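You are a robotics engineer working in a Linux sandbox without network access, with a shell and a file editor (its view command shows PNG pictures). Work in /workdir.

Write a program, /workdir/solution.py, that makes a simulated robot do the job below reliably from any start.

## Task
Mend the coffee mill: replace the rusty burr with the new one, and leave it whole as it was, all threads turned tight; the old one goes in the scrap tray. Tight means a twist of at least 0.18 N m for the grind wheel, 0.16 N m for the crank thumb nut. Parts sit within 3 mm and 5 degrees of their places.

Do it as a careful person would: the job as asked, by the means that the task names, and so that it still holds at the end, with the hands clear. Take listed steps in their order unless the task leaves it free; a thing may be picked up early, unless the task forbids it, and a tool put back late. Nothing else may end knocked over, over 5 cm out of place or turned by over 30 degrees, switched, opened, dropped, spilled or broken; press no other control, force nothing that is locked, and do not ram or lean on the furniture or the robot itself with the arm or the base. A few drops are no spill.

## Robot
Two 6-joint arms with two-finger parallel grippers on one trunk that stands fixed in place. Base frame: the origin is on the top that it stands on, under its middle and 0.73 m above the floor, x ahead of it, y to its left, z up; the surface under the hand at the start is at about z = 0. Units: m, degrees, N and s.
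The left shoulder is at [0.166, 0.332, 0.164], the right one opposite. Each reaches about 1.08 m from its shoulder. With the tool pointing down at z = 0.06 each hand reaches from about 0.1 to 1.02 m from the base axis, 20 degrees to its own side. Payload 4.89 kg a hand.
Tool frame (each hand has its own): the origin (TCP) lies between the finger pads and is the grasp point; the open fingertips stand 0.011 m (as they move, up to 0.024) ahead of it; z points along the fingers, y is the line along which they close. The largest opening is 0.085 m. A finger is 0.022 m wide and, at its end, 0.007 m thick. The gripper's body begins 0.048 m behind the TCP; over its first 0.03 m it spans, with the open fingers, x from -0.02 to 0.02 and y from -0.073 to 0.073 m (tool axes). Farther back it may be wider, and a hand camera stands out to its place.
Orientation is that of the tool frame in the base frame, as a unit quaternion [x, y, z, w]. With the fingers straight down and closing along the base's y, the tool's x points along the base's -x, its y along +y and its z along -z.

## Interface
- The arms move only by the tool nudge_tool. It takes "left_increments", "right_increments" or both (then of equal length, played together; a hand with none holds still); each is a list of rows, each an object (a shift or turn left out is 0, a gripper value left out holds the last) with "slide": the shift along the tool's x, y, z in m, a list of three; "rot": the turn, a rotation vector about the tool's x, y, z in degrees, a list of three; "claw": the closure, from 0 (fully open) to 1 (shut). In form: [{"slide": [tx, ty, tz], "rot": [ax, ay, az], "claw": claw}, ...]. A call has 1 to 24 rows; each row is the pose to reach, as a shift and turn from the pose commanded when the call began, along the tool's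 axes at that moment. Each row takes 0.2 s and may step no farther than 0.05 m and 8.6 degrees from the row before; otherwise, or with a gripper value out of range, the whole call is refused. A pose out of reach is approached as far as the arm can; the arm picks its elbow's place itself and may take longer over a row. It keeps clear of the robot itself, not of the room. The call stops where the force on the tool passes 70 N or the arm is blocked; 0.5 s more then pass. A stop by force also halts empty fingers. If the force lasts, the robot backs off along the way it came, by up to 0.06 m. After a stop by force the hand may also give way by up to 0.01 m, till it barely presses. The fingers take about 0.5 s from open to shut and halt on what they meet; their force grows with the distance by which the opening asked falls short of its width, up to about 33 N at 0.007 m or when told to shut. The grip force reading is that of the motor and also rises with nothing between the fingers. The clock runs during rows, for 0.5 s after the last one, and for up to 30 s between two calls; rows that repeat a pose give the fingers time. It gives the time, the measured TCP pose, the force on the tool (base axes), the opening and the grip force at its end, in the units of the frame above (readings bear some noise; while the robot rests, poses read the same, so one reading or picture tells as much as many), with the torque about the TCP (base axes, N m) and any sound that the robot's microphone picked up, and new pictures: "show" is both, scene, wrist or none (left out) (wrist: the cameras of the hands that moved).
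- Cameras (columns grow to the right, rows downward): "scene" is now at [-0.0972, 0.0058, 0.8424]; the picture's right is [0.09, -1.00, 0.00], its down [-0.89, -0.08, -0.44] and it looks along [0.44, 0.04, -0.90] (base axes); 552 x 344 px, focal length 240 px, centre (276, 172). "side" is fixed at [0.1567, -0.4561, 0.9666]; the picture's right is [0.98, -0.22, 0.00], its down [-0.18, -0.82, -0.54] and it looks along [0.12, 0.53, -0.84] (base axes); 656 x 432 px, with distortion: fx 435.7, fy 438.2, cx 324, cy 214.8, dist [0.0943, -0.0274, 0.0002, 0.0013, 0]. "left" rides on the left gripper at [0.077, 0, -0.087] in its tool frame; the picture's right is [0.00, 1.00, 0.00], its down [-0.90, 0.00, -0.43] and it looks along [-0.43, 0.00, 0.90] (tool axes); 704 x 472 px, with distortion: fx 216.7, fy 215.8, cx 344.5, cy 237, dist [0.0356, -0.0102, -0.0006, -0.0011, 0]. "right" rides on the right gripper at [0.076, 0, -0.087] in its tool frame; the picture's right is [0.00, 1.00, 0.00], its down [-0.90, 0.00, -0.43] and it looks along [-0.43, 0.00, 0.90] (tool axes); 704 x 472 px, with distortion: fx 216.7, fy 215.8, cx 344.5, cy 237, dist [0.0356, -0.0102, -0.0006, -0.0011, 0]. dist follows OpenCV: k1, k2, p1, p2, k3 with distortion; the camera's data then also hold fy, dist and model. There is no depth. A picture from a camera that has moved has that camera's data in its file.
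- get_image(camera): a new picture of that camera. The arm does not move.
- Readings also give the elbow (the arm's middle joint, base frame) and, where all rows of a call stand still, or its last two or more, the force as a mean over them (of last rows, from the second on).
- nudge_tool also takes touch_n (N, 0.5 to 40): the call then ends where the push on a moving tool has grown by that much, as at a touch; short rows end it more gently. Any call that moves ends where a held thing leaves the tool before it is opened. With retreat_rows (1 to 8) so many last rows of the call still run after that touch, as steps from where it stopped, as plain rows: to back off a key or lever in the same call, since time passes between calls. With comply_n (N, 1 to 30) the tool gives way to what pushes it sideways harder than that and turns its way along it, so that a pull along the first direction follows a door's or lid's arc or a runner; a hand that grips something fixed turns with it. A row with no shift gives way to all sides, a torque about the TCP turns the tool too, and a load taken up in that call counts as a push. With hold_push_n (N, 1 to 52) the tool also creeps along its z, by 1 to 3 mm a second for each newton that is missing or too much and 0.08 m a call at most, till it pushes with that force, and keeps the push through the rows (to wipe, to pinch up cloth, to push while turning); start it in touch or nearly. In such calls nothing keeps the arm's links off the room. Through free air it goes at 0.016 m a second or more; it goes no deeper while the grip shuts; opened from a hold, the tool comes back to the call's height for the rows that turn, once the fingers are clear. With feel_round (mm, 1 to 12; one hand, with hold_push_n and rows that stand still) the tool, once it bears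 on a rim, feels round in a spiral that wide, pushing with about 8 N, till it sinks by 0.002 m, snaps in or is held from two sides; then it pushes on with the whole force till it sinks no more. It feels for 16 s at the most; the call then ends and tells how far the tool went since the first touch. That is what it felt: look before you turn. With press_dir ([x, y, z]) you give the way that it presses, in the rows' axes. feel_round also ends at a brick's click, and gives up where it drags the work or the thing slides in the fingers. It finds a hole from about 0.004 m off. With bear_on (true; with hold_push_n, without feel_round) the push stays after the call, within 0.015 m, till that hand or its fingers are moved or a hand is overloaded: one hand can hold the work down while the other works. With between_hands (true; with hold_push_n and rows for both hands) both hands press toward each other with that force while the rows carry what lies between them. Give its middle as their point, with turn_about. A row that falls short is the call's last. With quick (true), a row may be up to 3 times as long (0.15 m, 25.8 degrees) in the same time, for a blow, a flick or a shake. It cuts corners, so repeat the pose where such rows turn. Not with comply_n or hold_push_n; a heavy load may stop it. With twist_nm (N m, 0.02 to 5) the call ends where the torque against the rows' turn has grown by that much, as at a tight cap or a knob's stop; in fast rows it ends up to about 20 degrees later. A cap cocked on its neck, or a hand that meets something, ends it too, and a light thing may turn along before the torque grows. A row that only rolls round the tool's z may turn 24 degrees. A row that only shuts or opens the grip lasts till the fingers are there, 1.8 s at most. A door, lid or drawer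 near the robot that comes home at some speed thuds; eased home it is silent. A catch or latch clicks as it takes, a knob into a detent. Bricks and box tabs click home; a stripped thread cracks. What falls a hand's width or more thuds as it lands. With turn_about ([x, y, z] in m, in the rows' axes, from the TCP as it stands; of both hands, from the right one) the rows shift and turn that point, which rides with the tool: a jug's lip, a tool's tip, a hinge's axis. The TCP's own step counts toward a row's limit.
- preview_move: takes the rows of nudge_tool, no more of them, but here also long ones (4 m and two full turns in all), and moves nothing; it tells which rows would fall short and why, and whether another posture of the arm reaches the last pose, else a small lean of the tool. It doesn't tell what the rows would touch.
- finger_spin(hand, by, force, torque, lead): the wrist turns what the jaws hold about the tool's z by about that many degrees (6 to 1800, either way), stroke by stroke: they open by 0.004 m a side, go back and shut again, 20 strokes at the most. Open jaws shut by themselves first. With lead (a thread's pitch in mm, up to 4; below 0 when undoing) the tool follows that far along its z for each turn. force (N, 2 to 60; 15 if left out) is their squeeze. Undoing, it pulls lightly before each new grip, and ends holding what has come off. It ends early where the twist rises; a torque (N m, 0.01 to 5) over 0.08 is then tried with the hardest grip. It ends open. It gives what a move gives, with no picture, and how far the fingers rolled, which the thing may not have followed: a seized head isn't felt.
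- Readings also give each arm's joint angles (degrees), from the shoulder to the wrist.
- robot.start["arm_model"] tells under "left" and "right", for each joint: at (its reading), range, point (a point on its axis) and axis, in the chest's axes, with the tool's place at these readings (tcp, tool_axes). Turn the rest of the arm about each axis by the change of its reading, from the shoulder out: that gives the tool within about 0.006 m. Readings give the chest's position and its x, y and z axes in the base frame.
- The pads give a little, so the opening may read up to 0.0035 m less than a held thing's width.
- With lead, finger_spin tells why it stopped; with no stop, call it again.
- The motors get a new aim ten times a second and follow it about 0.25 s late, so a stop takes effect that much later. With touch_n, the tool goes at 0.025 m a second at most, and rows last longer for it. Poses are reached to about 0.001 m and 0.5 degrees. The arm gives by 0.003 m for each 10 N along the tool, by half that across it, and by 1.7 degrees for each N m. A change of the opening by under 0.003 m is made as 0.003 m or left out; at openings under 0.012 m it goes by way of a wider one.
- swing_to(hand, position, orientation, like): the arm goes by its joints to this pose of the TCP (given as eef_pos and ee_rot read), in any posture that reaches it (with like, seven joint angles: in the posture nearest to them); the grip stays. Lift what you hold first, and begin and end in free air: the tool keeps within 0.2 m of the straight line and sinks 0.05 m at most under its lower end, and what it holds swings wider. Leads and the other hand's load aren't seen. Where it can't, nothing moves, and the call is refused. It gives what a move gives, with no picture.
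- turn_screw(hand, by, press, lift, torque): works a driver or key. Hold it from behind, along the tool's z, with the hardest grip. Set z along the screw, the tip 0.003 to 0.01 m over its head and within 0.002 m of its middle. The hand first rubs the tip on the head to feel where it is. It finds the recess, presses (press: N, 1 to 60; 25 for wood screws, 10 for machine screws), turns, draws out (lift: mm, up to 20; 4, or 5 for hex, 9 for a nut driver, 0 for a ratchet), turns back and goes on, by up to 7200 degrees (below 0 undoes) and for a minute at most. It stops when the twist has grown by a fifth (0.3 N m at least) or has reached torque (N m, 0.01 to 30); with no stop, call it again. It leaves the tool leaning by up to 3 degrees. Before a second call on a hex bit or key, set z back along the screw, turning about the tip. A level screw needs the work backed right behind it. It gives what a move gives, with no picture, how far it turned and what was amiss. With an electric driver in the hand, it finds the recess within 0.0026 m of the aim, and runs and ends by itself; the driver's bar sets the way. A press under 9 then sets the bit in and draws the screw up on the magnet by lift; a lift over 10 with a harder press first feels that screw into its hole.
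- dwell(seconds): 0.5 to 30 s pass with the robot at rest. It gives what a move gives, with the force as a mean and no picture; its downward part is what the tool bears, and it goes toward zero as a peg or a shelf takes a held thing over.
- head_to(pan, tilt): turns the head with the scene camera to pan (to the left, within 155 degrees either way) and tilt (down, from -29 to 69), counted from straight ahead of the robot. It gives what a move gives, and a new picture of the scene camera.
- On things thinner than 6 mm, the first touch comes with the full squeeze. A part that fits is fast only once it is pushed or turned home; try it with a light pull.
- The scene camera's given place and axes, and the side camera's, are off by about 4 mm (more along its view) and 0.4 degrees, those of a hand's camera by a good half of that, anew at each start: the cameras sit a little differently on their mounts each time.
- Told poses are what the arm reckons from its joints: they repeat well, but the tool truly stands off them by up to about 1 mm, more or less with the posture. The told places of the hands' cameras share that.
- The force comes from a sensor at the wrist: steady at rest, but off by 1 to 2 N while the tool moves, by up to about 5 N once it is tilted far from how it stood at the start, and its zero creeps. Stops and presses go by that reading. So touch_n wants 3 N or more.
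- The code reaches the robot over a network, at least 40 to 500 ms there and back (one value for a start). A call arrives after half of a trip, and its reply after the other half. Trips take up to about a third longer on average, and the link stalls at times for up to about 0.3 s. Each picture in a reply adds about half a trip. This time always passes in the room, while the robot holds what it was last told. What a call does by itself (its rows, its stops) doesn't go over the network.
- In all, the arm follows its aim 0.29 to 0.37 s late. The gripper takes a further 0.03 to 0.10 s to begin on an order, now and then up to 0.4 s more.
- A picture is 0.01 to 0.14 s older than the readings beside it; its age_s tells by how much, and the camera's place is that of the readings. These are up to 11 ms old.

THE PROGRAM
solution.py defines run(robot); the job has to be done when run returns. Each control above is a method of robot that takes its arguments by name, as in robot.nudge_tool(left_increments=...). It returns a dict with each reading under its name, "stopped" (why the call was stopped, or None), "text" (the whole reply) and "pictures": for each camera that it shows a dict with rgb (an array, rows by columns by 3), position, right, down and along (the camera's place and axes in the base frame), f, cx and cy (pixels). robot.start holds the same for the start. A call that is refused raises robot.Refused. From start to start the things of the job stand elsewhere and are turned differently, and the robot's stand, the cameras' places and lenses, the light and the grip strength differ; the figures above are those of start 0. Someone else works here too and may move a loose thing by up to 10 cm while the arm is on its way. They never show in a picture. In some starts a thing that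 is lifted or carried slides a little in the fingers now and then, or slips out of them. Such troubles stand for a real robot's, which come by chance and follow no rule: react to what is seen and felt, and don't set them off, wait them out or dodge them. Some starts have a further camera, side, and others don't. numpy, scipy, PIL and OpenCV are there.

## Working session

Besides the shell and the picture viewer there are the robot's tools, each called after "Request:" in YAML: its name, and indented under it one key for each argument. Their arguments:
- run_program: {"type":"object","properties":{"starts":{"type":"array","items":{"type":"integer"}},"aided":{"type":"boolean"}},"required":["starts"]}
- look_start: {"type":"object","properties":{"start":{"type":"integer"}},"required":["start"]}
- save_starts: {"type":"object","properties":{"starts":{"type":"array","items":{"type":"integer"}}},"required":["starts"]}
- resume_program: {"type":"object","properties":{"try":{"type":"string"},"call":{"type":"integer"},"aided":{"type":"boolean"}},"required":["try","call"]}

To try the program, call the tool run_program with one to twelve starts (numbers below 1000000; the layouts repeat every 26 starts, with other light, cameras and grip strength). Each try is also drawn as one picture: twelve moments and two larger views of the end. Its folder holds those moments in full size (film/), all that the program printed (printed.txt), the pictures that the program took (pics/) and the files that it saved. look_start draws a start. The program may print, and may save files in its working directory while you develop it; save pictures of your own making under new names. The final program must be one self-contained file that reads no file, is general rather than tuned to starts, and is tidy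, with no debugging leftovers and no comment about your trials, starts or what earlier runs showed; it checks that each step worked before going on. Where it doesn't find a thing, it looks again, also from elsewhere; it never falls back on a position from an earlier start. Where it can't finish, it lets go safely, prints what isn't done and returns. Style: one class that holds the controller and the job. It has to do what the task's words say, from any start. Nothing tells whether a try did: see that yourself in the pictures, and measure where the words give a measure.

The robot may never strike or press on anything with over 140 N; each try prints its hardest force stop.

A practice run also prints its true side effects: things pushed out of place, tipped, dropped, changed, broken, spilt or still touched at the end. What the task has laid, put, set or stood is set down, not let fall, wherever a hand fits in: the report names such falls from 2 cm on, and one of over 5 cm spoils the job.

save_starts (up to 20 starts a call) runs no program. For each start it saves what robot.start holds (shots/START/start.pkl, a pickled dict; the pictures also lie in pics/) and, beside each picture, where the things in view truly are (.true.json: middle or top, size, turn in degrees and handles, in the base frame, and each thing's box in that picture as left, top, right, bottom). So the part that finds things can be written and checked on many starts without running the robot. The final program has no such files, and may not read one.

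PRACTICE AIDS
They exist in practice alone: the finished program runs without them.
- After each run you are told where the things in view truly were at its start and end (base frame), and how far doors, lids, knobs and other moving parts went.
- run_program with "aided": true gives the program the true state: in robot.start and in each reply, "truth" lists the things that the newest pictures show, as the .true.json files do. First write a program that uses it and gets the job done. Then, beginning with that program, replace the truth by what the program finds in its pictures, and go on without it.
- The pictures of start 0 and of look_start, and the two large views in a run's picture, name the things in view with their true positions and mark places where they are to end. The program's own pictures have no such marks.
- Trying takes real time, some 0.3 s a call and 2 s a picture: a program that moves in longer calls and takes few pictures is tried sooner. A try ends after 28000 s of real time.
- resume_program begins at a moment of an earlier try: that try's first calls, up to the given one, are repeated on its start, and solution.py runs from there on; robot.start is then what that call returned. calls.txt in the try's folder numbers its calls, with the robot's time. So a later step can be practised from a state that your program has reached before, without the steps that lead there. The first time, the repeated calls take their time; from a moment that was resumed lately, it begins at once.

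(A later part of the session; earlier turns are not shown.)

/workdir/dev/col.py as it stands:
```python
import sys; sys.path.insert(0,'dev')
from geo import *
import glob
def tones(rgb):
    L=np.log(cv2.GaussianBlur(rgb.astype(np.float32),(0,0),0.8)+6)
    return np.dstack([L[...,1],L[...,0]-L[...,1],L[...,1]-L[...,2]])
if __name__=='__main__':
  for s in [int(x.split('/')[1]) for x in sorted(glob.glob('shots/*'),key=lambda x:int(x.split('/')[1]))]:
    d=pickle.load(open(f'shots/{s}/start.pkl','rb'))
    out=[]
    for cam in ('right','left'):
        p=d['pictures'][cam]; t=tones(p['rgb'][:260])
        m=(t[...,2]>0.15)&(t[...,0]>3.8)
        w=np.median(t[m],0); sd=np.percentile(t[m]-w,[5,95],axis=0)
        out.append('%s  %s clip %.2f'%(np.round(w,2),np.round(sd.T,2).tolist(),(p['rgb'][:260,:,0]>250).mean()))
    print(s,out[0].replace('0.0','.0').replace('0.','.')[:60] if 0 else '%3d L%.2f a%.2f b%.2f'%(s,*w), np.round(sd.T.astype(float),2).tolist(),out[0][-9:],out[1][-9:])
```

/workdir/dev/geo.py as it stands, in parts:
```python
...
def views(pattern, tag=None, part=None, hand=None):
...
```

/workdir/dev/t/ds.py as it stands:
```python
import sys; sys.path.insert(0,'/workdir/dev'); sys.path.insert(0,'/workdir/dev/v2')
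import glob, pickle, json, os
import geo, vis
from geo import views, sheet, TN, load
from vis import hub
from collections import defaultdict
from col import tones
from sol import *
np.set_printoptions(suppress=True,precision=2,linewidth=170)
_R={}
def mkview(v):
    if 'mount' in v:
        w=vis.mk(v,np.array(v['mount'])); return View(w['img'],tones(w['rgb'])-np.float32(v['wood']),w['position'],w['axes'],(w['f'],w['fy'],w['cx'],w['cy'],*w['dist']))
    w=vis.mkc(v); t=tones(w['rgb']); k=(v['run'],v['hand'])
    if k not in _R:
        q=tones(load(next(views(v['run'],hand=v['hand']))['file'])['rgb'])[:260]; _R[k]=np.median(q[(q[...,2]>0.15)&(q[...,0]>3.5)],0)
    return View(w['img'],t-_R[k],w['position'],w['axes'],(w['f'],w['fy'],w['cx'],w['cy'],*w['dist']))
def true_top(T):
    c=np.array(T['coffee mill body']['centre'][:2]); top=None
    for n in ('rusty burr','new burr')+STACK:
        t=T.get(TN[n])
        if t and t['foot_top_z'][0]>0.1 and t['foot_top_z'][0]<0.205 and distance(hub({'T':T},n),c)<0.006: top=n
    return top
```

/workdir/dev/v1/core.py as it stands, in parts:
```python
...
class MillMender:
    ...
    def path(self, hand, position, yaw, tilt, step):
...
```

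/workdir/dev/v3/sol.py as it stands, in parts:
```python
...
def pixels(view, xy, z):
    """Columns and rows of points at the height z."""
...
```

Request:
run_program:
  starts: [135,137,141,132]
  aided: true

```text
start 135: the program ran to its end; ended at 1714 s after 1247 calls; force stops 0; side effects: cmill nut was dropped, not set down; cmill hopper was dropped, not set down; cmill burr worn was dropped, not set down; picture: runs/031_start135/film.png
truly, at the start (base frame, m): coffee mill body middle [0.277, -0.079, 0.102], turned -72.0 degrees; new burr middle [0.243, -0.288, 0.02], turned -68.0 degrees; mill hopper middle [0.277, -0.079, 0.133], turned -72.0 degrees; lock collar middle [0.277, -0.08, 0.176], turned -72.0 degrees; mill crank middle [0.293, -0.126, 0.203], turned -72.0 degrees; grind wheel middle [0.277, -0.079, 0.168], turned -72.0 degrees; crank thumb nut middle [0.277, -0.079, 0.201], turned -72.0 degrees; rusty burr middle [0.277, -0.079, 0.119], turned -72.0 degrees; cmill scrap top [0.24, 0.424, 0.004], turned -103.0 degrees; coffee mill leaflet middle [0.618, 0.053, 0.133], turned -87.0 degrees
truly, at the end (base frame, m): coffee mill body middle [0.276, -0.078, 0.102], turned -71.0 degrees; new burr middle [0.276, -0.077, 0.119], turned -49.0 degrees; mill hopper middle [0.276, -0.077, 0.133], turned -70.0 degrees; lock collar middle [0.714, -0.214, 0.005], turned -90.0 degrees; mill crank middle [0.419, -0.281, 0.023], turned -179.0 degrees; grind wheel middle [0.276, -0.078, 0.168], turned -161.0 degrees; crank thumb nut middle [0.361, -0.167, 0.009], turned 5.0 degrees; rusty burr middle [0.248, 0.424, 0.02], turned -133.0 degrees; cmill scrap top [0.24, 0.424, 0.004], turned -103.0 degrees; blue parts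 tray middle [0.253, -0.234, 0.006], turned -89.0 degrees; coffee mill drawer middle [0.257, -0.084, 0.028], slid to 0.0 (shut 0.0, open 0.06)
truly, parts that move: coffee mill drawer slides from 0 (shut) to 60 (open) mm: 0 at the start, 0 to 0 on the way, 0 at the end
33] -70.0 tilt 0
1025 MOVED grind wheel [0.3, 0.12, 0.005] -48.0 -> [0.276, -0.078, 0.168] -161.0 tilt 0
1035 found collar at [ 0.201 -0.317] err [-512.5 -103.1] yaw 0.0 floor 0.000/0.000 tilt 90/180 calls 10
1041 pinch collar [ 201 -317   29   28    0   25] w23 -> False
1060 found collar at [ 0.21 -0.34] err [-504.2 -125.6] yaw 0.0 floor 0.000/0.000 tilt 90/180 calls 19
1067 pinch collar [ 209 -340   29   22    0   25] w23 -> False
1077 found collar at [ 0.21 -0.34] err [-503.9 -125.8] yaw 0.0 floor 0.000/0.000 tilt 90/180 calls 10
1084 pinch collar [ 209 -340   29   22    0   25] w23 -> False
1094 found collar at [ 0.209 -0.338] err [-504.7 -124.3] yaw 0.0 floor 0.000/0.000 tilt 90/180 calls 10
1101 pinch collar [ 209 -339   29   22    0   25] w23 -> False
1111 found collar at [ 0.21 -0.34] err [-503.8 -125.7] yaw 0.0 floor 0.000/0.000 tilt 90/180 calls 10
1118 pinch collar [ 209 -340   29   22    0   25] w23 -> False
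1128 found collar at [ 0.21  -0.339] err [-504.  -125.3] yaw 0.0 floor 0.000/0.000 tilt 90/180 calls 10
1135 pinch collar [ 209 -340   29   22    0   25] w23 -> False
1145 found collar at [ 0.211 -0.34 ] err [-503.1 -126.1] yaw 0.0 floor 0.000/0.000 tilt 90/180 calls 10
1152 pinch collar [ 210 -340   29   22    0   25] w23 -> False
1162 found collar at [ 0.21  -0.339] err [-503.9 -124.7] yaw 0.0 floor 0.000/0.000 tilt 90/180 calls 10
1169 pinch collar [ 209 -339   29   22    0   25] w23 -> False
1179 found collar at [ 0.212 -0.341] err [-502.4 -127.2] yaw 0.0 floor 0.000/0.000 tilt 90/180 calls 10
1186 pinch collar [ 211 -342   29   28    0   25] w23 -> False
1190 MOVED blue parts tray [0.243, -0.287, 0.006] -68.0 -> [0.243, -0.271, 0.006] -74.0 tilt 0
1205 found collar at [ 0.206 -0.322] err [-507.8 -108.1] yaw 0.0 floor 0.000/0.000 tilt 90/180 calls 19
1212 pinch collar [ 205 -322   29   22    0   25] w23 -> False
1216 MOVED blue parts tray [0.243, -0.271, 0.006] -74.0 -> [0.244, -0.257, 0.006] -79.0 tilt 0
1222 found collar at [ 0.204 -0.307] err [-509.8  -93.5] yaw 0.0 floor 0.000/0.000 tilt 90/180 calls 10
1229 pinch collar [ 203 -308   29   22    0   25] w23 -> False
1233 MOVED blue parts tray [0.244, -0.257, 0.006] -79.0 -> [0.247, -0.246, 0.006] -84.0 tilt 0
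1239 found collar at [ 0.203 -0.293] err [-510.6  -78.9] yaw 0.0 floor 0.000/0.000 tilt 90/180 calls 10
1246 pinch collar [ 203 -293   29   22    0   25] w23 -> False
Stopped because the collar does not go on. Not done: put the collar on; put the crank on; put the thumb nut on.

start 137: the program ran to its end; ended at 1165 s after 605 calls; force stops 0; side effects: none; picture: runs/031_start137/film.png
truly, at the start (base frame, m): coffee mill body middle [0.23, -0.083, 0.102], turned -144.0 degrees; new burr middle [0.239, -0.302, 0.02], turned -114.0 degrees; mill hopper middle [0.23, -0.083, 0.133], turned -144.0 degrees; lock collar middle [0.23, -0.084, 0.176], turned -144.0 degrees; mill crank middle [0.19, -0.112, 0.203], turned -144.0 degrees; grind wheel middle [0.23, -0.083, 0.168], turned -144.0 degrees; crank thumb nut middle [0.23, -0.083, 0.201], turned -144.0 degrees; rusty burr middle [0.23, -0.083, 0.119], turned -144.0 degrees; cmill scrap top [0.283, 0.352, 0.004], turned -89.0 degrees; coffee mill leaflet middle [0.648, 0.066, 0.133], turned -88.0 degrees
truly, at the end (base frame, m): coffee mill body middle [0.232, -0.088, 0.102], turned -144.0 degrees; new burr middle [0.232, -0.088, 0.119], turned -82.0 degrees; mill hopper middle [0.453, -0.399, 0.039], turned 85.0 degrees; lock collar middle [0.268, -0.006, 0.005], turned 36.0 degrees; mill crank middle [0.399, -0.25, 0.023], turned -175.0 degrees; grind wheel middle [0.221, 0.121, 0.005], turned -131.0 degrees; crank thumb nut middle [0.37, 0.041, 0.009], turned -164.0 degrees; rusty burr middle [0.282, 0.351, 0.019], turned -92.0 degrees; cmill scrap top [0.283, 0.352, 0.004], turned -89.0 degrees; blue parts tray middle [0.193, -0.293, 0.006], turned -103.0 degrees
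truly, parts that move: coffee mill drawer slides from 0 (shut) to 60 (open) mm: 0 at the start, 0 to 0 on the way, 0 at the end
[ 0.436 -0.382] err [ 0. -1.] yaw 0.0 floor 0.000/-0.037 tilt 62/62 calls 11
395 pinch hopper [ 462 -369   39   26    0    5] w58 -> True
397 set_down hopper [ 462 -373   38   31    0   65] tilt 2
408 MOVED mill hopper [0.436, -0.381, 0.039] 95.0 -> [0.444, -0.383, 0.039] 97.0 tilt 62
414 found hopper at [ 0.447 -0.383] err [ 2.5 -0.5] yaw 0.0 floor 0.000/-0.037 tilt 62/62 calls 11
419 pinch hopper [ 471 -368   39   34    0    5] w58 -> True
421 set_down hopper [ 462 -373   38   31    0   65] tilt 2
432 MOVED mill hopper [0.444, -0.383, 0.039] 97.0 -> [0.452, -0.379, 0.039] 99.0 tilt 62
438 found hopper at [ 0.456 -0.38 ] err [ 3.5 -1.5] yaw 0.0 floor 0.000/-0.037 tilt 62/62 calls 11
443 pinch hopper [ 478 -363   39   38    0    5] w58 -> True
445 set_down hopper [ 462 -373   38   31    0   65] tilt 2
456 MOVED mill hopper [0.452, -0.379, 0.039] 99.0 -> [0.439, -0.377, 0.039] 95.0 tilt 62
462 found hopper at [ 0.441 -0.376] err [1.5 1. ] yaw 0.0 floor 0.000/-0.036 tilt 62/62 calls 11
467 pinch hopper [ 467 -365   39   22    0    5] w58 -> True
469 set_down hopper [ 462 -373   38   31    0   65] tilt 2
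480 MOVED mill hopper [0.439, -0.377, 0.039] 95.0 -> [0.443, -0.387, 0.039] 103.0 tilt 62
486 found hopper at [ 0.445 -0.388] err [ 2. -1.] yaw 0.0 floor 0.000/-0.037 tilt 62/62 calls 11
491 pinch hopper [ 469 -372   39   34    0    5] w58 -> True
493 set_down hopper [ 462 -373   38   31    0   65] tilt 2
504 MOVED mill hopper [0.443, -0.387, 0.039] 103.0 -> [0.439, -0.34, 0.039] 105.0 tilt 62
522 found hopper at [ 0.442 -0.34 ] err [ 3.4 -0.3] yaw 0.0 floor 0.000/-0.032 tilt 62/62 calls 23
527 pinch hopper [ 471 -339   39    2    0    5] w58 -> True
529 set_down hopper [ 462 -373   38   31    0   65] tilt 2
540 MOVED mill hopper [0.439, -0.34, 0.039] 105.0 -> [0.483, -0.412, 0.039] 123.0 tilt 62
558 found hopper at [ 0.485 -0.412] err [2.2 0.3] yaw 0.0 floor 0.000/-0.035 tilt 62/62 calls 23
563 pinch hopper [ 495 -385   39   69    0    5] w58 -> True
565 set_down hopper [ 462 -373   38   31    0   65] tilt 2
576 MOVED mill hopper [0.483, -0.412, 0.039] 123.0 -> [0.452, -0.364, 0.039] 92.0 tilt 62
591 found hopper at [ 0.455 -0.364] err [ 3.  -0.5] yaw 0.0 floor 0.000/-0.037 tilt 62/62 calls 20
596 pinch hopper [ 482 -354   39   22    0    5] w58 -> True
598 set_down hopper [ 462 -373   38   31    0   65] tilt 2
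Stopped because the hopper does not go on. Not done: put the hopper on; put the wheel on; put the collar on; put the crank on; put the thumb nut on.

start 141: the program ran to its end; ended at 2015 s after 1246 calls; force stops 0; side effects: cmill crank was dropped, not set down; cmill hopper was dropped, not set down; cmill nut was dropped, not set down; picture: runs/031_start141/film.png
truly, at the start (base frame, m): coffee mill body middle [0.187, -0.087, 0.102], turned -79.0 degrees; new burr middle [0.226, -0.39, 0.02], turned -59.0 degrees; mill hopper middle [0.187, -0.087, 0.133], turned -79.0 degrees; lock collar middle [0.187, -0.087, 0.176], turned -79.0 degrees; mill crank middle [0.197, -0.135, 0.203], turned -79.0 degrees; grind wheel middle [0.187, -0.087, 0.168], turned -79.0 degrees; crank thumb nut middle [0.187, -0.087, 0.201], turned -79.0 degrees; rusty burr middle [0.187, -0.087, 0.119], turned -79.0 degrees; cmill scrap top [0.266, 0.286, 0.004], turned -86.0 degrees; coffee mill leaflet middle [0.631, -0.07, 0.133], turned -98.0 degrees
truly, at the end (base frame, m): coffee mill body middle [0.19, -0.085, 0.102], turned -82.0 degrees; new burr middle [0.191, -0.085, 0.119], turned -4.0 degrees; mill hopper middle [0.191, -0.085, 0.133], turned -83.0 degrees; lock collar middle [0.191, -0.085, 0.176], turned -85.0 degrees; mill crank middle [0.195, -0.134, 0.203], turned -85.0 degrees; grind wheel middle [0.19, -0.085, 0.167], turned -32.0 degrees; crank thumb nut middle [0.19, -0.085, 0.201], turned 114.0 degrees; rusty burr middle [0.274, 0.279, 0.02], turned -178.0 degrees; cmill scrap top [0.266, 0.286, 0.004], turned -86.0 degrees; coffee mill drawer middle [0.17, -0.088, 0.028], slid to 0.0 (shut 0.0, open 0.06); scrap tray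 middle [0.266, 0.286, 0.015], turned -86.0 degrees
truly, parts that move: coffee mill drawer slides from 0 (shut) to 60 (open) mm: 0 at the start, 0 to 0 on the way, 0 at the end
 33 -66   0 -15] w26 -> True
460 set_down crank [ 336 -332   60  -46    0   60] tilt 0
470 MOVED mill crank [0.447, 0.172, 0.013] -155.0 -> [0.36, -0.288, 0.023] -138.0 tilt 0
497 MOVED mill crank [0.36, -0.288, 0.023] -138.0 -> [0.198, -0.139, 0.201] -81.0 tilt 3
516 LOST thumb nut at [ 0.204 -0.082  0.26 ] in ['fit', 'install']
520 MOVED crank thumb nut [0.36, -0.04, 0.009] -98.0 -> [0.211, -0.083, 0.128] 40.0 tilt 46
808 NOT FOUND thumb nut (true ([0.211, -0.083, 0.128], 46)) calls 288
824 MOVED mill crank [0.198, -0.139, 0.201] -81.0 -> [0.39, 0.05, 0.023] -139.0 tilt 0
838 MOVED lock collar [0.191, -0.089, 0.176] 99.0 -> [0.22, 0.101, 0.005] 149.0 tilt 0
880 MOVED grind wheel [0.19, -0.089, 0.167] -175.0 -> [0.38, -0.09, 0.005] 172.0 tilt 0
894 MOVED mill hopper [0.191, -0.089, 0.133] -82.0 -> [0.391, -0.229, 0.03] -170.0 tilt 0
894 MOVED crank thumb nut [0.212, -0.083, 0.128] 40.0 -> [0.233, -0.085, 0.116] -21.0 tilt 30
932 found thumb nut at [ 0.232 -0.084] err [-1.1  0.7] yaw 0.0 floor 0.102/0.101 tilt 180/30 calls 38
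939 pinch thumb nut [244 -87 126 -15   0  65] w24 -> False
950 found thumb nut at [ 0.232 -0.084] err [-1.   0.4] yaw 0.0 floor 0.102/0.101 tilt 180/30 calls 11
957 pinch thumb nut [244 -87 126 -15   0  65] w24 -> False
968 found thumb nut at [ 0.231 -0.082] err [-0.5  0.7] yaw 0.0 floor 0.102/0.101 tilt 180/30 calls 11
974 pinch thumb nut [243 -85 126 -15   0  65] w24 -> True
976 set_down thumb nut [296 141  46 -37   0 -35] tilt 80
985 MOVED crank thumb nut [0.232, -0.083, 0.116] -20.0 -> [0.299, 0.133, 0.011] -128.0 tilt 90
991 found thumb nut at [0.299 0.132] err [-0.  -0.6] yaw 0.0 floor 0.000/-0.003 tilt 90/90 calls 10
1025 MOVED mill hopper [0.391, -0.229, 0.03] -170.0 -> [0.187, -0.083, 0.133] -80.0 tilt 0
1085 MOVED grind wheel [0.38, -0.09, 0.005] 172.0 -> [0.188, -0.083, 0.168] -29.0 tilt 0
1117 MOVED lock collar [0.22, 0.101, 0.005] 149.0 -> [0.188, -0.083, 0.176] -80.0 tilt 0
1148 MOVED mill crank [0.39, 0.05, 0.023] -139.0 -> [0.198, -0.134, 0.201] -81.0 tilt 4
1157 found thumb nut at [0.3   0.133] err [1.3 0.1] yaw 0.0 floor 0.000/-0.003 tilt 90/90 calls 9
1162 pinch thumb nut [303 131  29 -37   0 -25] w24 -> True
1164 set_down thumb nut [ 354 -250   40  -36    0   65] tilt 0
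1175 MOVED crank thumb nut [0.299, 0.133, 0.011] -128.0 -> [0.341, -0.239, 0.009] -54.0 tilt 0
1245 MOVED crank thumb nut [0.341, -0.239, 0.009] -54.0 -> [0.19, -0.085, 0.201] 114.0 tilt 0
The mill is mended and the rusty burr is in the scrap tray.

start 132: the program ran to its end; ended at 1440 s after 860 calls; force stops 0; side effects: cmill wheel was dropped, not set down; cmill nut was dropped, not set down; cmill crank was dropped, not set down; picture: runs/031_start132/film.png
truly, at the start (base frame, m): coffee mill body middle [0.18, -0.05, 0.102], turned -80.0 degrees; new burr middle [0.207, -0.473, 0.02], turned -59.0 degrees; mill hopper middle [0.18, -0.05, 0.133], turned -80.0 degrees; lock collar middle [0.18, -0.05, 0.176], turned -80.0 degrees; mill crank middle [0.189, -0.099, 0.203], turned -80.0 degrees; grind wheel middle [0.18, -0.05, 0.168], turned -80.0 degrees; crank thumb nut middle [0.18, -0.05, 0.201], turned -80.0 degrees; rusty burr middle [0.18, -0.05, 0.119], turned -80.0 degrees; cmill scrap top [0.278, 0.256, 0.004], turned -79.0 degrees; coffee mill leaflet middle [0.643, 0.026, 0.133], turned -95.0 degrees
truly, at the end (base frame, m): coffee mill body middle [0.174, -0.045, 0.102], turned -80.0 degrees; new burr middle [0.174, -0.046, 0.119], turned 36.0 degrees; mill hopper middle [0.194, -0.052, 0.148], turned -83.0 degrees; lock collar middle [0.292, -0.017, 0.005], turned -62.0 degrees; mill crank middle [0.369, -0.2, 0.023], turned -165.0 degrees; grind wheel middle [0.305, 0.027, 0.005], turned -163.0 degrees; crank thumb nut middle [0.187, -0.025, 0.12], turned 114.0 degrees; rusty burr middle [0.267, 0.257, 0.019], turned -87.0 degrees; cmill scrap top [0.266, 0.254, 0.004], turned -84.0 degrees; coffee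 mill drawer middle [0.154, -0.049, 0.028], slid to 0.0 (shut 0.0, open 0.06); scrap tray middle [0.266, 0.254, 0.015], turned -84.0 degrees
truly, parts that move: coffee mill drawer slides from 0 (shut) to 60 (open) mm: 0 at the start, 0 to 0 on the way, 0 at the end
usty burr at [0.265 0.258] err [-1.6  0.9] yaw 0.0 floor 0.004/-0.011 tilt 111/111 calls 9
260 MOVED new burr [0.207, -0.473, 0.02] -59.0 -> [0.179, -0.049, 0.119] 35.0 tilt 0
286 MOVED mill hopper [0.428, -0.32, 0.03] 175.0 -> [0.179, -0.048, 0.133] -79.0 tilt 0
346 MOVED grind wheel [0.32, 0.1, 0.005] -85.0 -> [0.178, -0.048, 0.168] 176.0 tilt 0
377 MOVED lock collar [0.371, -0.07, 0.005] -58.0 -> [0.177, -0.047, 0.176] -79.0 tilt 0
! 394 crank travel<fit<install heard: thud
395 LOST crank at [ 0.288 -0.082  0.26 ] in ['fit', 'install']
399 MOVED mill crank [0.378, -0.201, 0.023] -165.0 -> [0.346, -0.036, 0.013] -145.0 tilt 75
420 found crank at [ 0.346 -0.036] err [-0.1 -0.4] yaw 0.0 floor 0.000/-0.008 tilt 75/75 calls 21
425 pinch crank [317 -76  32 124   0 -25] w26 -> True
427 set_down crank [ 397 -210   62  -36    0   50] tilt 0
438 MOVED mill crank [0.346, -0.036, 0.013] -145.0 -> [0.359, -0.239, 0.023] 57.0 tilt 0
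465 MOVED mill crank [0.359, -0.239, 0.023] 57.0 -> [0.184, -0.096, 0.201] -80.0 tilt 4
485 LOST thumb nut at [ 0.191 -0.036  0.26 ] in ['fit', 'install']
489 MOVED crank thumb nut [0.349, 0.01, 0.009] -95.0 -> [0.195, -0.032, 0.131] 61.0 tilt 158
723 NOT FOUND thumb nut (true ([0.195, -0.032, 0.131], 158)) calls 234
740 MOVED mill crank [0.184, -0.096, 0.201] -80.0 -> [0.369, -0.2, 0.023] -165.0 tilt 0
! 747 collar travel<set_down<lay_aside heard: thud
748 LOST collar at [ 0.326 -0.01   0.26 ] in ['set_down', 'lay_aside']
750 MOVED lock collar [0.175, -0.046, 0.176] -80.0 -> [0.292, -0.017, 0.005] -62.0 tilt 0
! 799 wheel travel<set_down<lay_aside heard: thud
800 LOST wheel at [0.317 0.031 0.26 ] in ['set_down', 'lay_aside']
802 MOVED grind wheel [0.175, -0.045, 0.167] 175.0 -> [0.305, 0.027, 0.005] -163.0 tilt 0
! 824 hopper travel<set_down<lay_aside heard: thud
825 LOST hopper at [ 0.237 -0.033  0.3  ] in ['set_down', 'lay_aside']
827 MOVED mill hopper [0.174, -0.044, 0.133] -79.0 -> [0.195, -0.05, 0.149] -86.0 tilt 36
829 mill err [18.8 -8.3] yaw -15.2 top hopper / new burr
833 no grip on hopper
835 mill err [20.2 -6. ] yaw -23.0 top hopper / new burr
839 no grip on hopper
841 mill err [21.2 -8.2] yaw -20.5 top hopper / new burr
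845 no grip on hopper
847 mill err [19.8 -9.8] yaw -11.8 top hopper / new burr
851 no grip on hopper
853 mill err [20. -8.] yaw 28.2 top hopper / new burr
857 no grip on hopper
859 mill err [19.6 -9.2] yaw -9.0 top hopper / new burr
Stopped because the hopper does not come off. Not done: put the thumb nut on.
```

```bash
cd /workdir; cut -c1-175 runs/031_start137/calls.log | awk '$1>=390 && $1<=408 || ($1=="#" && f) {print; f=1} $1!="#" && $1>408 {f=0}'; ls runs/031_start137/film; grep -h "LOST\|found\|NOT FOUND" runs/031_start1*/calls.log | grep -v "tilt 0/0 calls \(9\|10\|11\|12\|13\)$" | cut -c1-130 | grep -v "collar at \[ 0.2\|hopper at \[ 0.4"
```

```text
392 t804 hopper travel<take<pick_up r [0.4635 -0.3686 0.0997] F[0.1 0.3 -0.5] M[-0.01 0.03 0] w73.2 j -10 -1 -36 
393 t805 hopper travel<take<pick_up r [0.4637 -0.3688 0.0606] F[-0.2 0.5 -0.7] M[-0.06 -0.01 0.01] w73.2 j -10 4 -36 
394 t808 hopper take<pick_up<install r [0.462 -0.3692 0.0384] F[-0.4 0.4 -0.6] M[-0.03 -0.05 0.01] w73.2 j -10 7 -36 
395 t810 hopper jaws<take<pick_up r [0.4619 -0.3691 0.0384] F[-0.3 0 -0.3] M[-0.02 -0.05 0] w56.8 j -10 7 -36 
# pinch hopper [ 462 -369   39   26    0    5] w58 -> True
396 t811 hopper pick_up<install r [0.4614 -0.3689 0.0685] F[-0.3 0.4 -2.7] M[-0.02 -0.09 0] w56.8 j -10 3 -36 
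# set_down hopper [ 462 -373   38   31    0   65] tilt 2
398 t814 hopper travel<set_down<lay_aside r [0.4617 -0.3689 0.0801] F[-0.2 0.5 -2.7] M[-0.04 -0.06 -0.01] w56.8 j -10 1 -36 
399 t817 hopper travel<set_down<lay_aside r [0.4626 -0.3728 0.0798] F[-4.4 0.8 -3.6] M[-0.15 -0.13 0.29] w56.8 j 2 35 -13 
400 t818 hopper travel<set_down<lay_aside r [0.4625 -0.373 0.0384] F[-4 0.8 -3] M[-0.1 -0.16 0.28] w56.8 j 2 38 -13 
401 t822 hopper set_down<lay_aside<install r [0.4619 -0.3733 0.0184] F[-4.1 1.1 -0.9] M[-0.09 -0.1 0.32] w56.8 j 2 40 -13 stopped in row 12 (right hand): the force on the tool
402 t823 hopper jaws<let_go<set_down r [0.4619 -0.3733 0.0181] F[-4.2 0.9 -1.9] M[-0.12 -0.18 0.29] w70.5 j 2 40 -13 
403 t825 hopper let_go<set_down<lay_aside r [0.4853 -0.3583 0.0315] F[-4.2 0.7 -1.7] M[-0.16 -0.1 0.31] w70.5 j 4 42 -12 
405 t828 hopper travel<look_down<inspect r [0.4852 -0.3591 0.24] F[-3.7 1.4 -1.5] M[-0.18 -0.06 0.3] w70.0 j 4 28 -12 
406 t831 hopper travel<look_down<inspect r [0.5267 -0.3725 0.2404] F[-0.1 0.4 -0.7] M[-0.08 0 0.01] w60.0 j -11 -4 -17 
407 t834 hopper travel<look_down<inspect r [0.5265 -0.3728 0.1124] F[0 0.2 -0.1] M[-0.01 0.01 0.01] w60.0 j -11 5 -17 
# MOVED mill hopper [0.436, -0.381, 0.039] 95.0 -> [0.444, -0.383, 0.039] 97.0 tilt 62
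00_0s.png
01_37s.png
02_77s.png
03_133s.png
04_198s.png
05_274s.png
06_386s.png
07_536s.png
08_704s.png
09_867s.png
10_1016s.png
11_1165s.png
# LOST rusty burr at [0.308 0.236 0.1  ] in ['set_down', 'scrap_rusty_burr']
# found rusty burr at [0.257 0.228] err [0.2 1.3] yaw 0.0 floor 0.004/-0.011 tilt 111/111 calls 12
# found rusty burr at [0.265 0.258] err [-1.6  0.9] yaw 0.0 floor 0.004/-0.011 tilt 111/111 calls 9
# LOST crank at [ 0.288 -0.082  0.26 ] in ['fit', 'install']
# found crank at [ 0.346 -0.036] err [-0.1 -0.4] yaw 0.0 floor 0.000/-0.008 tilt 75/75 calls 21
# LOST thumb nut at [ 0.191 -0.036  0.26 ] in ['fit', 'install']
# NOT FOUND thumb nut (true ([0.195, -0.032, 0.131], 158)) calls 234
# LOST collar at [ 0.326 -0.01   0.26 ] in ['set_down', 'lay_aside']
# LOST wheel at [0.317 0.031 0.26 ] in ['set_down', 'lay_aside']
# LOST hopper at [ 0.237 -0.033  0.3  ] in ['set_down', 'lay_aside']
# LOST thumb nut at [ 0.366 -0.177  0.26 ] in ['set_down', 'lay_aside']
# found thumb nut at [ 0.36  -0.167] err [-1.3  0.4] yaw 0.0 floor 0.000/0.000 tilt 0/0 calls 15
# LOST collar at [0.29  0.008 0.26 ] in ['set_down', 'lay_aside']
# NOT FOUND collar (true ([0.285, -0.032, 0.158], 0)) calls 300
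# found collar at [ 0.196 -0.304] err [-518.   -90.3] yaw 0.0 floor 0.000/0.000 tilt 90/180 calls 47
# LOST rusty burr at [0.32  0.427 0.152] in ['set_down', 'scrap_rusty_burr']
# LOST collar at [0.267 0.022 0.26 ] in ['set_down', 'lay_aside']
# LOST rusty burr at [0.323 0.1   0.28 ] in ['travel', 'find_scrap_tray']
# found rusty burr at [0.292 0.064] err [-1.1  0.7] yaw 0.0 floor 0.000/-0.017 tilt 111/111 calls 12
# found rusty burr at [0.28  0.352] err [-2.   0.8] yaw 0.0 floor 0.004/-0.013 tilt 111/111 calls 9
# found hopper at [ 0.28  -0.287] err [ 3.9 -0.4] yaw 0.0 floor 0.000/-0.003 tilt 177/177 calls 21
# LOST collar at [0.22 0.1  0.26] in ['set_down', 'lay_aside']
# LOST hopper at [ 0.315 -0.147  0.3  ] in ['fit', 'install']
# found hopper at [ 0.354 -0.181] err [1.1 0.3] yaw 0.3 floor 0.000/0.000 tilt 0/0 calls 23
# LOST crank at [0.351 0.09  0.26 ] in ['fit', 'install']
# found crank at [0.448 0.172] err [ 0.6 -0.4] yaw 0.0 floor 0.000/-0.008 tilt 75/75 calls 29
# LOST thumb nut at [ 0.204 -0.082  0.26 ] in ['fit', 'install']
# NOT FOUND thumb nut (true ([0.211, -0.083, 0.128], 46)) calls 288
# found thumb nut at [ 0.232 -0.084] err [-1.1  0.7] yaw 0.0 floor 0.102/0.101 tilt 180/30 calls 38
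# found thumb nut at [ 0.232 -0.084] err [-1.   0.4] yaw 0.0 floor 0.102/0.101 tilt 180/30 calls 11
# found thumb nut at [ 0.231 -0.082] err [-0.5  0.7] yaw 0.0 floor 0.102/0.101 tilt 180/30 calls 11
# found thumb nut at [0.299 0.132] err [-0.  -0.6] yaw 0.0 floor 0.000/-0.003 tilt 90/90 calls 10
# found collar at [0.221 0.1  ] err [ 0.9 -0.8] yaw -0.3 floor 0.000/0.000 tilt 0/0 calls 14
# found thumb nut at [0.3   0.133] err [1.3 0.1] yaw 0.0 floor 0.000/-0.003 tilt 90/90 calls 9
```

```bash
cd /workdir; grep -n "hopper" runs/031_start137/calls.log | cut -c1-185 | sed -n 1,24p; grep -n "^# .*hopper" runs/031_start137/calls.log | cut -c1-170 | sed -n 3,22p; grep "^# .*\(collar\|MOVED\)" runs/031_start135/calls.log | cut -c1-150 | sed -n 1,75p
```

```text
146:# mill err [1.3 0.1] yaw 0.0 top hopper / hopper
147:155 t359 hopper travel<take<take_off r [0.2338 -0.0853 0.2405] F[0.1 0.8 -0.2] M[-0.09 0.02 -0.02] w36.7 j 42 -18 5 
148:156 t364 hopper take<take_off<remove r [0.233 -0.0853 0.1747] F[0.5 0.6 -0.1] M[-0.07 0.05 0] w36.7 j 42 -14 5 
149:157 t365 hopper jaws<take<take_off r [0.2329 -0.0853 0.1749] F[-0.2 0 0.4] M[-0.01 0.03 0] w22.0 j 42 -14 5 
150:158 t371 hopper lower<lift_off<take_off r [0.2328 -0.0861 0.2564] F[0.3 0.6 -2.7] M[-0.05 0.06 -0.02] w22.0 j 42 -18 5 
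151:159 t373 hopper lower<lift_off<take_off r [0.2331 -0.0851 0.2839] F[0.3 0.2 -2.8] M[-0.01 0.03 -0.04] w22.0 j 42 -19 5 
152:# set_down hopper [ 440 -370   91  -13    0    0] tilt 0
153:161 t376 hopper travel<set_down<lay_aside r [0.2333 -0.085 0.3004] F[-0.1 0.6 -2.7] M[-0.05 -0.01 -0.02] w22.0 j 42 -19 5 
154:162 t380 hopper travel<set_down<lay_aside r [0.4395 -0.37 0.3011] F[0.1 0.8 -2.9] M[-0.1 0.03 -0.01] w22.0 j -13 -18 0 
155:163 t383 hopper travel<set_down<lay_aside r [0.4387 -0.37 0.0925] F[-0.1 0.1 -2] M[0 -0.01 0] w22.0 j -13 -6 -0 
156:164 t386 hopper set_down<lay_aside<remove r [0.4395 -0.3701 0.0723] F[0.4 0.2 -2.4] M[0 0.07 0] w22.0 j -13 -3 -0 stopped in row 12 (right hand): the force on the tool changed by as
157:165 t388 hopper jaws<let_go<set_down r [0.4396 -0.3701 0.0724] F[0.3 0.3 -0.5] M[-0.02 0.04 -0.01] w35.5 j -13 -3 -0 
158:166 t389 hopper let_go<set_down<lay_aside r [0.4387 -0.3702 0.1023] F[0.1 0.5 -1.1] M[-0.06 0.03 -0.01] w35.5 j -13 -7 -0 
159:167 t393 hopper travel<view_mill<measure_mill r [0.2682 -0.0173 0.2593] F[0.6 0.1 -0.4] M[0.01 0.09 -0.02] w60.5 j 46 -7 -17 
160:# MOVED mill hopper [0.232, -0.086, 0.133] -144.0 -> [0.439, -0.37, 0.03] 167.0 tilt 0
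248:276 t610 hopper travel<look_down<inspect r [0.516 -0.3605 0.1119] F[0.3 0.7 -0.3] M[-0.06 0.03 -0.01] w59.5 j -10 4 -17 
249:279 t613 hopper travel<inspect<find r [0.5071 -0.2908 0.1123] F[-0.3 0.3 -0.3] M[-0.01 -0.03 -0.02] w59.5 j -1 4 -8 
250:282 t616 hopper travel<inspect<find r [0.5251 -0.4298 0.112] F[0.4 0.5 -0.5] M[-0.04 0.07 -0.02] w59.5 j -18 4 -25 
251:# inspect hopper [ 0.44 -0.37] 0.000 share 0.85/0 c0.50 c0.46 c0.56 -> [ 0.441 -0.371]
252:# found hopper at [ 0.441 -0.371] err [ 1.6 -1. ] yaw -0.4 floor 0.000/0.000 tilt 0/0 calls 9
253:# cpu 2.1 (['reaches', 'easiest', 'pick_up', 'install'], 'hopper')
254:285 t621 hopper travel<take<pick_up r [0.4404 -0.3714 0.0925] F[0.8 0.1 -0.3] M[0.03 0.1 -0.05] w37.5 j -13 -6 0 
255:286 t624 hopper take<pick_up<install r [0.4407 -0.371 0.0716] F[0.2 0.2 -0.4] M[-0.01 0.03 -0.03] w37.5 j -13 -3 0 
256:287 t625 hopper jaws<take<pick_up r [0.4407 -0.371 0.0717] F[0.3 0.7 -0.2] M[-0.07 0.05 -0.02] w22.0 j -13 -3 -0 
160:# MOVED mill hopper [0.232, -0.086, 0.133] -144.0 -> [0.439, -0.37, 0.03] 167.0 tilt 0
251:# inspect hopper [ 0.44 -0.37] 0.000 share 0.85/0 c0.50 c0.46 c0.56 -> [ 0.441 -0.371]
252:# found hopper at [ 0.441 -0.371] err [ 1.6 -1. ] yaw -0.4 floor 0.000/0.000 tilt 0/0 calls 9
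253:# cpu 2.1 (['reaches', 'easiest', 'pick_up', 'install'], 'hopper')
261:# LOST hopper at [ 0.426 -0.311  0.3  ] in ['fit', 'install']
265:# MOVED mill hopper [0.439, -0.37, 0.03] 167.0 -> [0.276, -0.287, 0.03] -53.0 tilt 177
272:# cpu 2.2 (['reaches', 'easiest', 'look_down', 'inspect', 'find', 'install'], 'hopper')
276:# inspect hopper [ 0.306 -0.282] 0.000 share 0.62/177 c0.58 c0.54 c0.62 0.67/177 c0.56 c0.65 c0.55 -> [ 0.28  -0.287]
277:# found hopper at [ 0.28  -0.287] err [ 3.9 -0.4] yaw 0.0 floor 0.000/-0.003 tilt 177/177 calls 21
283:# pinch hopper [ 281 -288   69  165   -1  -35] w58 -> True
285:# set_down hopper [ 454 -383   58   27    0   65] tilt 77
296:# MOVED mill hopper [0.276, -0.287, 0.03] -53.0 -> [0.428, -0.395, 0.038] 96.0 tilt 63
299:# inspect hopper [ 0.42 -0.4 ] 0.000 share 0.58/62 c0.68 c0.78 c0.61 -> [ 0.432 -0.394]
300:# found hopper at [ 0.432 -0.394] err [3.5 0.5] yaw 0.0 floor 0.000/-0.038 tilt 62/63 calls 11
305:# pinch hopper [ 457 -380   39   30    0    5] w58 -> True
307:# set_down hopper [ 462 -373   38   31    0   65] tilt 2
317:# MOVED mill hopper [0.428, -0.395, 0.038] 96.0 -> [0.452, -0.379, 0.039] 93.0 tilt 62
320:# inspect hopper [ 0.45 -0.38] 0.000 share 0.62/62 c0.70 c0.78 c0.61 -> [ 0.456 -0.377]
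321:# found hopper at [ 0.456 -0.377] err [3.5 1.5] yaw 0.0 floor 0.000/-0.037 tilt 62/62 calls 11
326:# pinch hopper [ 482 -365   39   26    0    5] w58 -> True
# MOVED crank thumb nut [0.277, -0.079, 0.201] -72.0 -> [0.361, -0.167, 0.009] 5.0 tilt 0
# MOVED mill crank [0.293, -0.127, 0.2] -71.0 -> [0.419, -0.281, 0.023] -179.0 tilt 0
# mill err [-0.2  1. ] yaw -0.2 top collar / collar
# set_down collar [290 120  46  54   0   0] tilt 0
# LOST collar at [0.29  0.008 0.26 ] in ['set_down', 'lay_aside']
# MOVED lock collar [0.277, -0.079, 0.177] -69.0 -> [0.285, -0.032, 0.158] -64.0 tilt 0
# inspect collar [0.242 0.064] 0.000 share 0.00/90 -> None
# inspect collar [0.208 0.066] 0.000 share 0.01/90 -> None
# inspect collar [ 0.16  -0.012] 0.000 share 0.06/90 -> None
# inspect collar [0.244 0.132] 0.000 share 0.02/90 -> None
# cpu 3.3 (['reaches', 'easiest', 'look_down', 'inspect', 'find', 'gather', 'remove'], 'collar')
# inspect collar [ 0.277 -0.078] 0.102 share 0.39/90 c0.00 c0.94 c0.00 0.35/90 -> None
# inspect collar [0.638 0.097] 0.000 share  -> None
# inspect collar [0.626 0.225] 0.000 share  -> None
# inspect collar [0.638 0.313] 0.000 share  -> None
# inspect collar [0.143 0.072] 0.000 share 0.02/90 -> None
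# inspect collar [0.155 0.138] 0.000 share 0.02/90 -> None
# inspect collar [0.336 0.051] 0.000 share 0.02/90 -> None
# inspect collar [0.17  0.017] 0.000 share 0.01/90 -> None
# inspect collar [ 0.686 -0.183] 0.000 share 0.39/90 c0.95 0.08/90 -> None
# inspect collar [0.282 0.078] 0.000 share 0.01/90 -> None
# inspect collar [0.324 0.106] 0.000 share 0.01/90 -> None
# inspect collar [0.316 0.152] 0.000 share 0.01/90 -> None
# inspect collar [0.417 0.015] 0.000 share 0.01/90 -> None
# inspect collar [ 0.267 -0.233] 0.000 share 0.35/90 -> None
# inspect collar [ 0.301 -0.159] 0.000 share 0.21/90 -> None
# inspect collar [ 0.221 -0.237] 0.004 share 0.27/90 -> None
# inspect collar [ 0.187 -0.253] 0.000 share 0.34/90 -> None
# inspect collar [ 0.284 -0.268] 0.004 share 0.35/90 -> None
# inspect collar [0.256 0.345] 0.000 share 0.61/90 c0.00 c0.00 c0.00 -> None
# inspect collar [0.23  0.351] 0.004 share 0.39/90 c0.00 c0.00 c0.00 -> None
# inspect collar [0.186 0.361] 0.000 share 0.49/90 c0.00 c0.00 -> None
# inspect collar [0.148 0.113] 0.000 share 0.03/90 -> None
# inspect collar [ 0.644 -0.181] 0.000 share 0.22/90 -> None
# NOT FOUND collar (true ([0.285, -0.032, 0.158], 0)) calls 300
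# MOVED grind wheel [0.277, -0.079, 0.168] -69.0 -> [0.3, 0.12, 0.005] -48.0 tilt 0
# MOVED mill hopper [0.277, -0.078, 0.133] -71.0 -> [0.497, -0.193, 0.03] -75.0 tilt 180
# MOVED lock collar [0.284, -0.031, 0.158] -63.0 -> [0.714, -0.214, 0.005] -90.0 tilt 180
# inspect collar [ 0.239 -0.226] 0.000 share 0.40/90 c0.00 c0.00 c0.00 -> None
# inspect collar [ 0.201 -0.242] 0.000 share 0.37/90 c0.25 c0.23 c0.23 -> None
# inspect collar [ 0.185 -0.268] 0.000 share 0.40/90 c0.32 c0.23 c0.32 0.46/90 c0.38 c0.38 c0.34 -> [ 0.196 -0.304]
# found collar at [ 0.196 -0.304] err [-518.   -90.3] yaw 0.0 floor 0.000/0.000 tilt 90/180 calls 47
# MOVED new burr [0.243, -0.288, 0.02] -68.0 -> [0.276, -0.078, 0.119] -49.0 tilt 0
# MOVED mill hopper [0.497, -0.193, 0.03] -75.0 -> [0.416, -0.431, 0.039] -149.0 tilt 62
# MOVED mill hopper [0.416, -0.431, 0.039] -149.0 -> [0.424, -0.421, 0.039] -5.0 tilt 62
# MOVED mill hopper [0.421, -0.425, 0.039] -11.0 -> [0.418, -0.379, 0.039] 59.0 tilt 62
# MOVED mill hopper [0.418, -0.379, 0.039] 59.0 -> [0.417, -0.426, 0.039] 97.0 tilt 62
# MOVED mill hopper [0.419, -0.427, 0.039] 87.0 -> [0.414, -0.415, 0.039] 89.0 tilt 62
# MOVED mill hopper [0.414, -0.415, 0.039] 89.0 -> [0.46, -0.392, 0.03] 77.0 tilt 0
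# MOVED mill hopper [0.46, -0.392, 0.03] 77.0 -> [0.276, -0.078, 0.133] -70.0 tilt 0
# MOVED grind wheel [0.3, 0.12, 0.005] -48.0 -> [0.276, -0.078, 0.168] -161.0 tilt 0
# inspect collar [ 0.196 -0.304] 0.000 share 0.47/90 c0.38 c0.35 c0.34 -> [ 0.201 -0.317]
# found collar at [ 0.201 -0.317] err [-512.5 -103.1] yaw 0.0 floor 0.000/0.000 tilt 90/180 calls 10
# pinch collar [ 201 -317   29   28    0   25] w23 -> False
# inspect collar [ 0.201 -0.317] 0.000 share 0.49/90 c0.42 c0.42 c0.45 0.49/90 c0.45 c0.43 c0.40 -> [ 0.21 -0.34]
# found collar at [ 0.21 -0.34] err [-504.2 -125.6] yaw 0.0 floor 0.000/0.000 tilt 90/180 calls 19
# pinch collar [ 209 -340   29   22    0   25] w23 -> False
# inspect collar [ 0.21 -0.34] 0.000 share 0.49/90 c0.45 c0.40 c0.40 -> [ 0.21 -0.34]
# found collar at [ 0.21 -0.34] err [-503.9 -125.8] yaw 0.0 floor 0.000/0.000 tilt 90/180 calls 10
# pinch collar [ 209 -340   29   22    0   25] w23 -> False
# inspect collar [ 0.21 -0.34] 0.000 share 0.49/90 c0.45 c0.42 c0.40 -> [ 0.209 -0.338]
# found collar at [ 0.209 -0.338] err [-504.7 -124.3] yaw 0.0 floor 0.000/0.000 tilt 90/180 calls 10
# pinch collar [ 209 -339   29   22    0   25] w23 -> False
# inspect collar [ 0.209 -0.338] 0.000 share 0.49/90 c0.45 c0.45 c0.40 -> [ 0.21 -0.34]
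# found collar at [ 0.21 -0.34] err [-503.8 -125.7] yaw 0.0 floor 0.000/0.000 tilt 90/180 calls 10
# pinch collar [ 209 -340   29   22    0   25] w23 -> False
# inspect collar [ 0.21 -0.34] 0.000 share 0.49/90 c0.45 c0.45 c0.38 -> [ 0.21  -0.339]
# found collar at [ 0.21  -0.339] err [-504.  -125.3] yaw 0.0 floor 0.000/0.000 tilt 90/180 calls 10
# pinch collar [ 209 -340   29   22    0   25] w23 -> False
# inspect collar [ 0.21  -0.339] 0.000 share 0.49/90 c0.45 c0.45 c0.38 -> [ 0.211 -0.34 ]
# found collar at [ 0.211 -0.34 ] err [-503.1 -126.1] yaw 0.0 floor 0.000/0.000 tilt 90/180 calls 10
# pinch collar [ 210 -340   29   22    0   25] w23 -> False
# inspect collar [ 0.211 -0.34 ] 0.000 share 0.49/90 c0.45 c0.42 c0.43 -> [ 0.21  -0.339]
# found collar at [ 0.21  -0.339] err [-503.9 -124.7] yaw 0.0 floor 0.000/0.000 tilt 90/180 calls 10
# pinch collar [ 209 -339   29   22    0   25] w23 -> False
```

```bash
cd /workdir; sed -i "s#/workdir/dev/v2#/workdir/dev/v3#" dev/t/ds.py; sed -n 1,60p dev/geo.py; cat > dev/t/st.py <<'EOF'
import sys; sys.path.insert(0,'/workdir/dev/t')
from ds import *
run=sys.argv[1]
vs=[v for v in views(run) if v['tag']=='find']
print([(v['n'],v['part']) for v in vs])
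ims=[]
for v in vs[:int(sys.argv[2])]:
    w=mkview(v); im=np.clip(w.rgb,0,255).astype(np.uint8).copy()
    for xy in eval(sys.argv[3]):
        c,r=pixels(w,np.array([xy],float),0.008); cv2.circle(im,(int(c[0]),int(r[0])),9,(255,0,255),1)
    ims.append(im[:300])
cv2.imwrite('/tmp/st.png',np.vstack([np.hstack(ims[i:i+2]) for i in range(0,len(ims),2)])[...,::-1])
EOF
python dev/t/st.py runs/031_start135 4 "[(0.242,0.064),(0.208,0.066),(0.16,-0.012),(0.244,0.132),(0.638,0.097),(0.143,0.072),(0.155,0.138),(0.336,0.051),(0.17,0.017),(0.686,-0.183),(0.417,0.015),(0.282,0.078)]"
```

```text
import numpy as np, cv2, pickle, json
def project(pic, P):
    P=np.asarray(P,float); d=P-np.array(pic['position'])
    z=d@np.array(pic['along']); zz=np.maximum(z,1e-3)
    x=d@np.array(pic['right'])/zz; y=d@np.array(pic['down'])/zz
    k1,k2,p1,p2,k3=pic.get('dist') or [0]*5
    r2=x*x+y*y; r2=np.minimum(r2,4.5); g=1+r2*(k1+r2*(k2+r2*k3))
    u=x*g+2*p1*x*y+p2*(r2+2*x*x); v=y*g+p1*(r2+2*y*y)+2*p2*x*y
    u=pic['cx']+pic['f']*u; v=pic['cy']+pic.get('fy',pic['f'])*v
    return np.where(z>1e-3,u,-1e4),np.where(z>1e-3,v,-1e4)
def ortho(pic,x0,x1,y0,y1,z,res):
    xs=np.arange(x1,x0,-res); ys=np.arange(y1,y0,-res)
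    X,Y=np.meshgrid(xs,ys,indexing='ij')
    u,v=project(pic,np.stack([X,Y,np.full_like(X,z)],-1))
    return cv2.remap(pic['rgb'],u.astype(np.float32),v.astype(np.float32),cv2.INTER_LINEAR)
def load(f):
    p=json.load(open(f[:-4]+'.json')); p['rgb']=cv2.imread(f)[...,::-1].copy(); return p
import glob, os
def views(pattern, tag=None, part=None, hand=None):
    for d in sorted(glob.glob('/workdir/runs/'+pattern)):
        if not os.path.exists(d+'/views.jsonl'): continue
        fs=sorted((f for f in glob.glob(d+'/pics/*.png') if f.endswith(('_left.png','_right.png')) and not os.path.basename(f).startswith('000')),key=lambda f:int(os.path.basename(f).split('_')[0]))
        for l,f in zip(open(d+'/views.jsonl'),fs):
            v=json.loads(l); assert v['hand'] in f
            if tag and not any(v['tag']==t or (t.endswith('*') and v['tag'].startswith(t[:-1])) for t in tag.split('|')): continue
            if part is not None and v['part'] not in part.split('|'): continue
            if hand and v['hand']!=hand: continue
            v['file']=f; v['run']=d.split('/')[-1]; v['T']={t['name']:t for t in v.get('truth',[])}
            yield v
TN = {'thumb nut': 'crank thumb nut', 'crank': 'mill crank', 'collar': 'lock collar', 'wheel': 'grind wheel', 'hopper': 'mill hopper','rusty burr': 'rusty burr', 'new burr': 'new burr'}
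def patch(pic,xy,z,half,res): return ortho(pic,xy[0]-half,xy[0]+half,xy[1]-half,xy[1]+half,z,res)
def sheet(ims,cols,out='/tmp/m.png',labels=None):
    H=max(i.shape[0] for i in ims);W=max(i.shape[1] for i in ims)
    ims=[cv2.copyMakeBorder(np.ascontiguousarray(i[...,::-1]),0,H-i.shape[0],0,W-i.shape[1],0) for i in ims]
    if labels:
        for i,l in zip(ims,labels): cv2.putText(i,str(l),(2,11),0,0.38,(0,255,0),1)
    while len(ims)%cols: ims.append(ims[0]*0)
    cv2.imwrite(out,np.vstack([np.hstack(ims[i:i+cols]) for i in range(0,len(ims),cols)]))
[]Traceback (most recent call last):
  File "/workdir/dev/t/st.py", line 12, in <module>
    cv2.imwrite('/tmp/st.png',np.vstack([np.hstack(ims[i:i+2]) for i in range(0,len(ims),2)])[...,::-1])
                              ~~~~~~~~~^^^^^^^^^^^^^^^^^^^^^^^^^^^^^^^^^^^^^^^^^^^^^^^^^^^^^^
    return _nx.concatenate(arrs, 0, dtype=dtype, casting=casting)
           ~~~~~~~~~~~~~~~^^^^^^^^^^^^^^^^^^^^^^^^^^^^^^^^^^^^^^^
ValueError: need at least one array to concatenate
```

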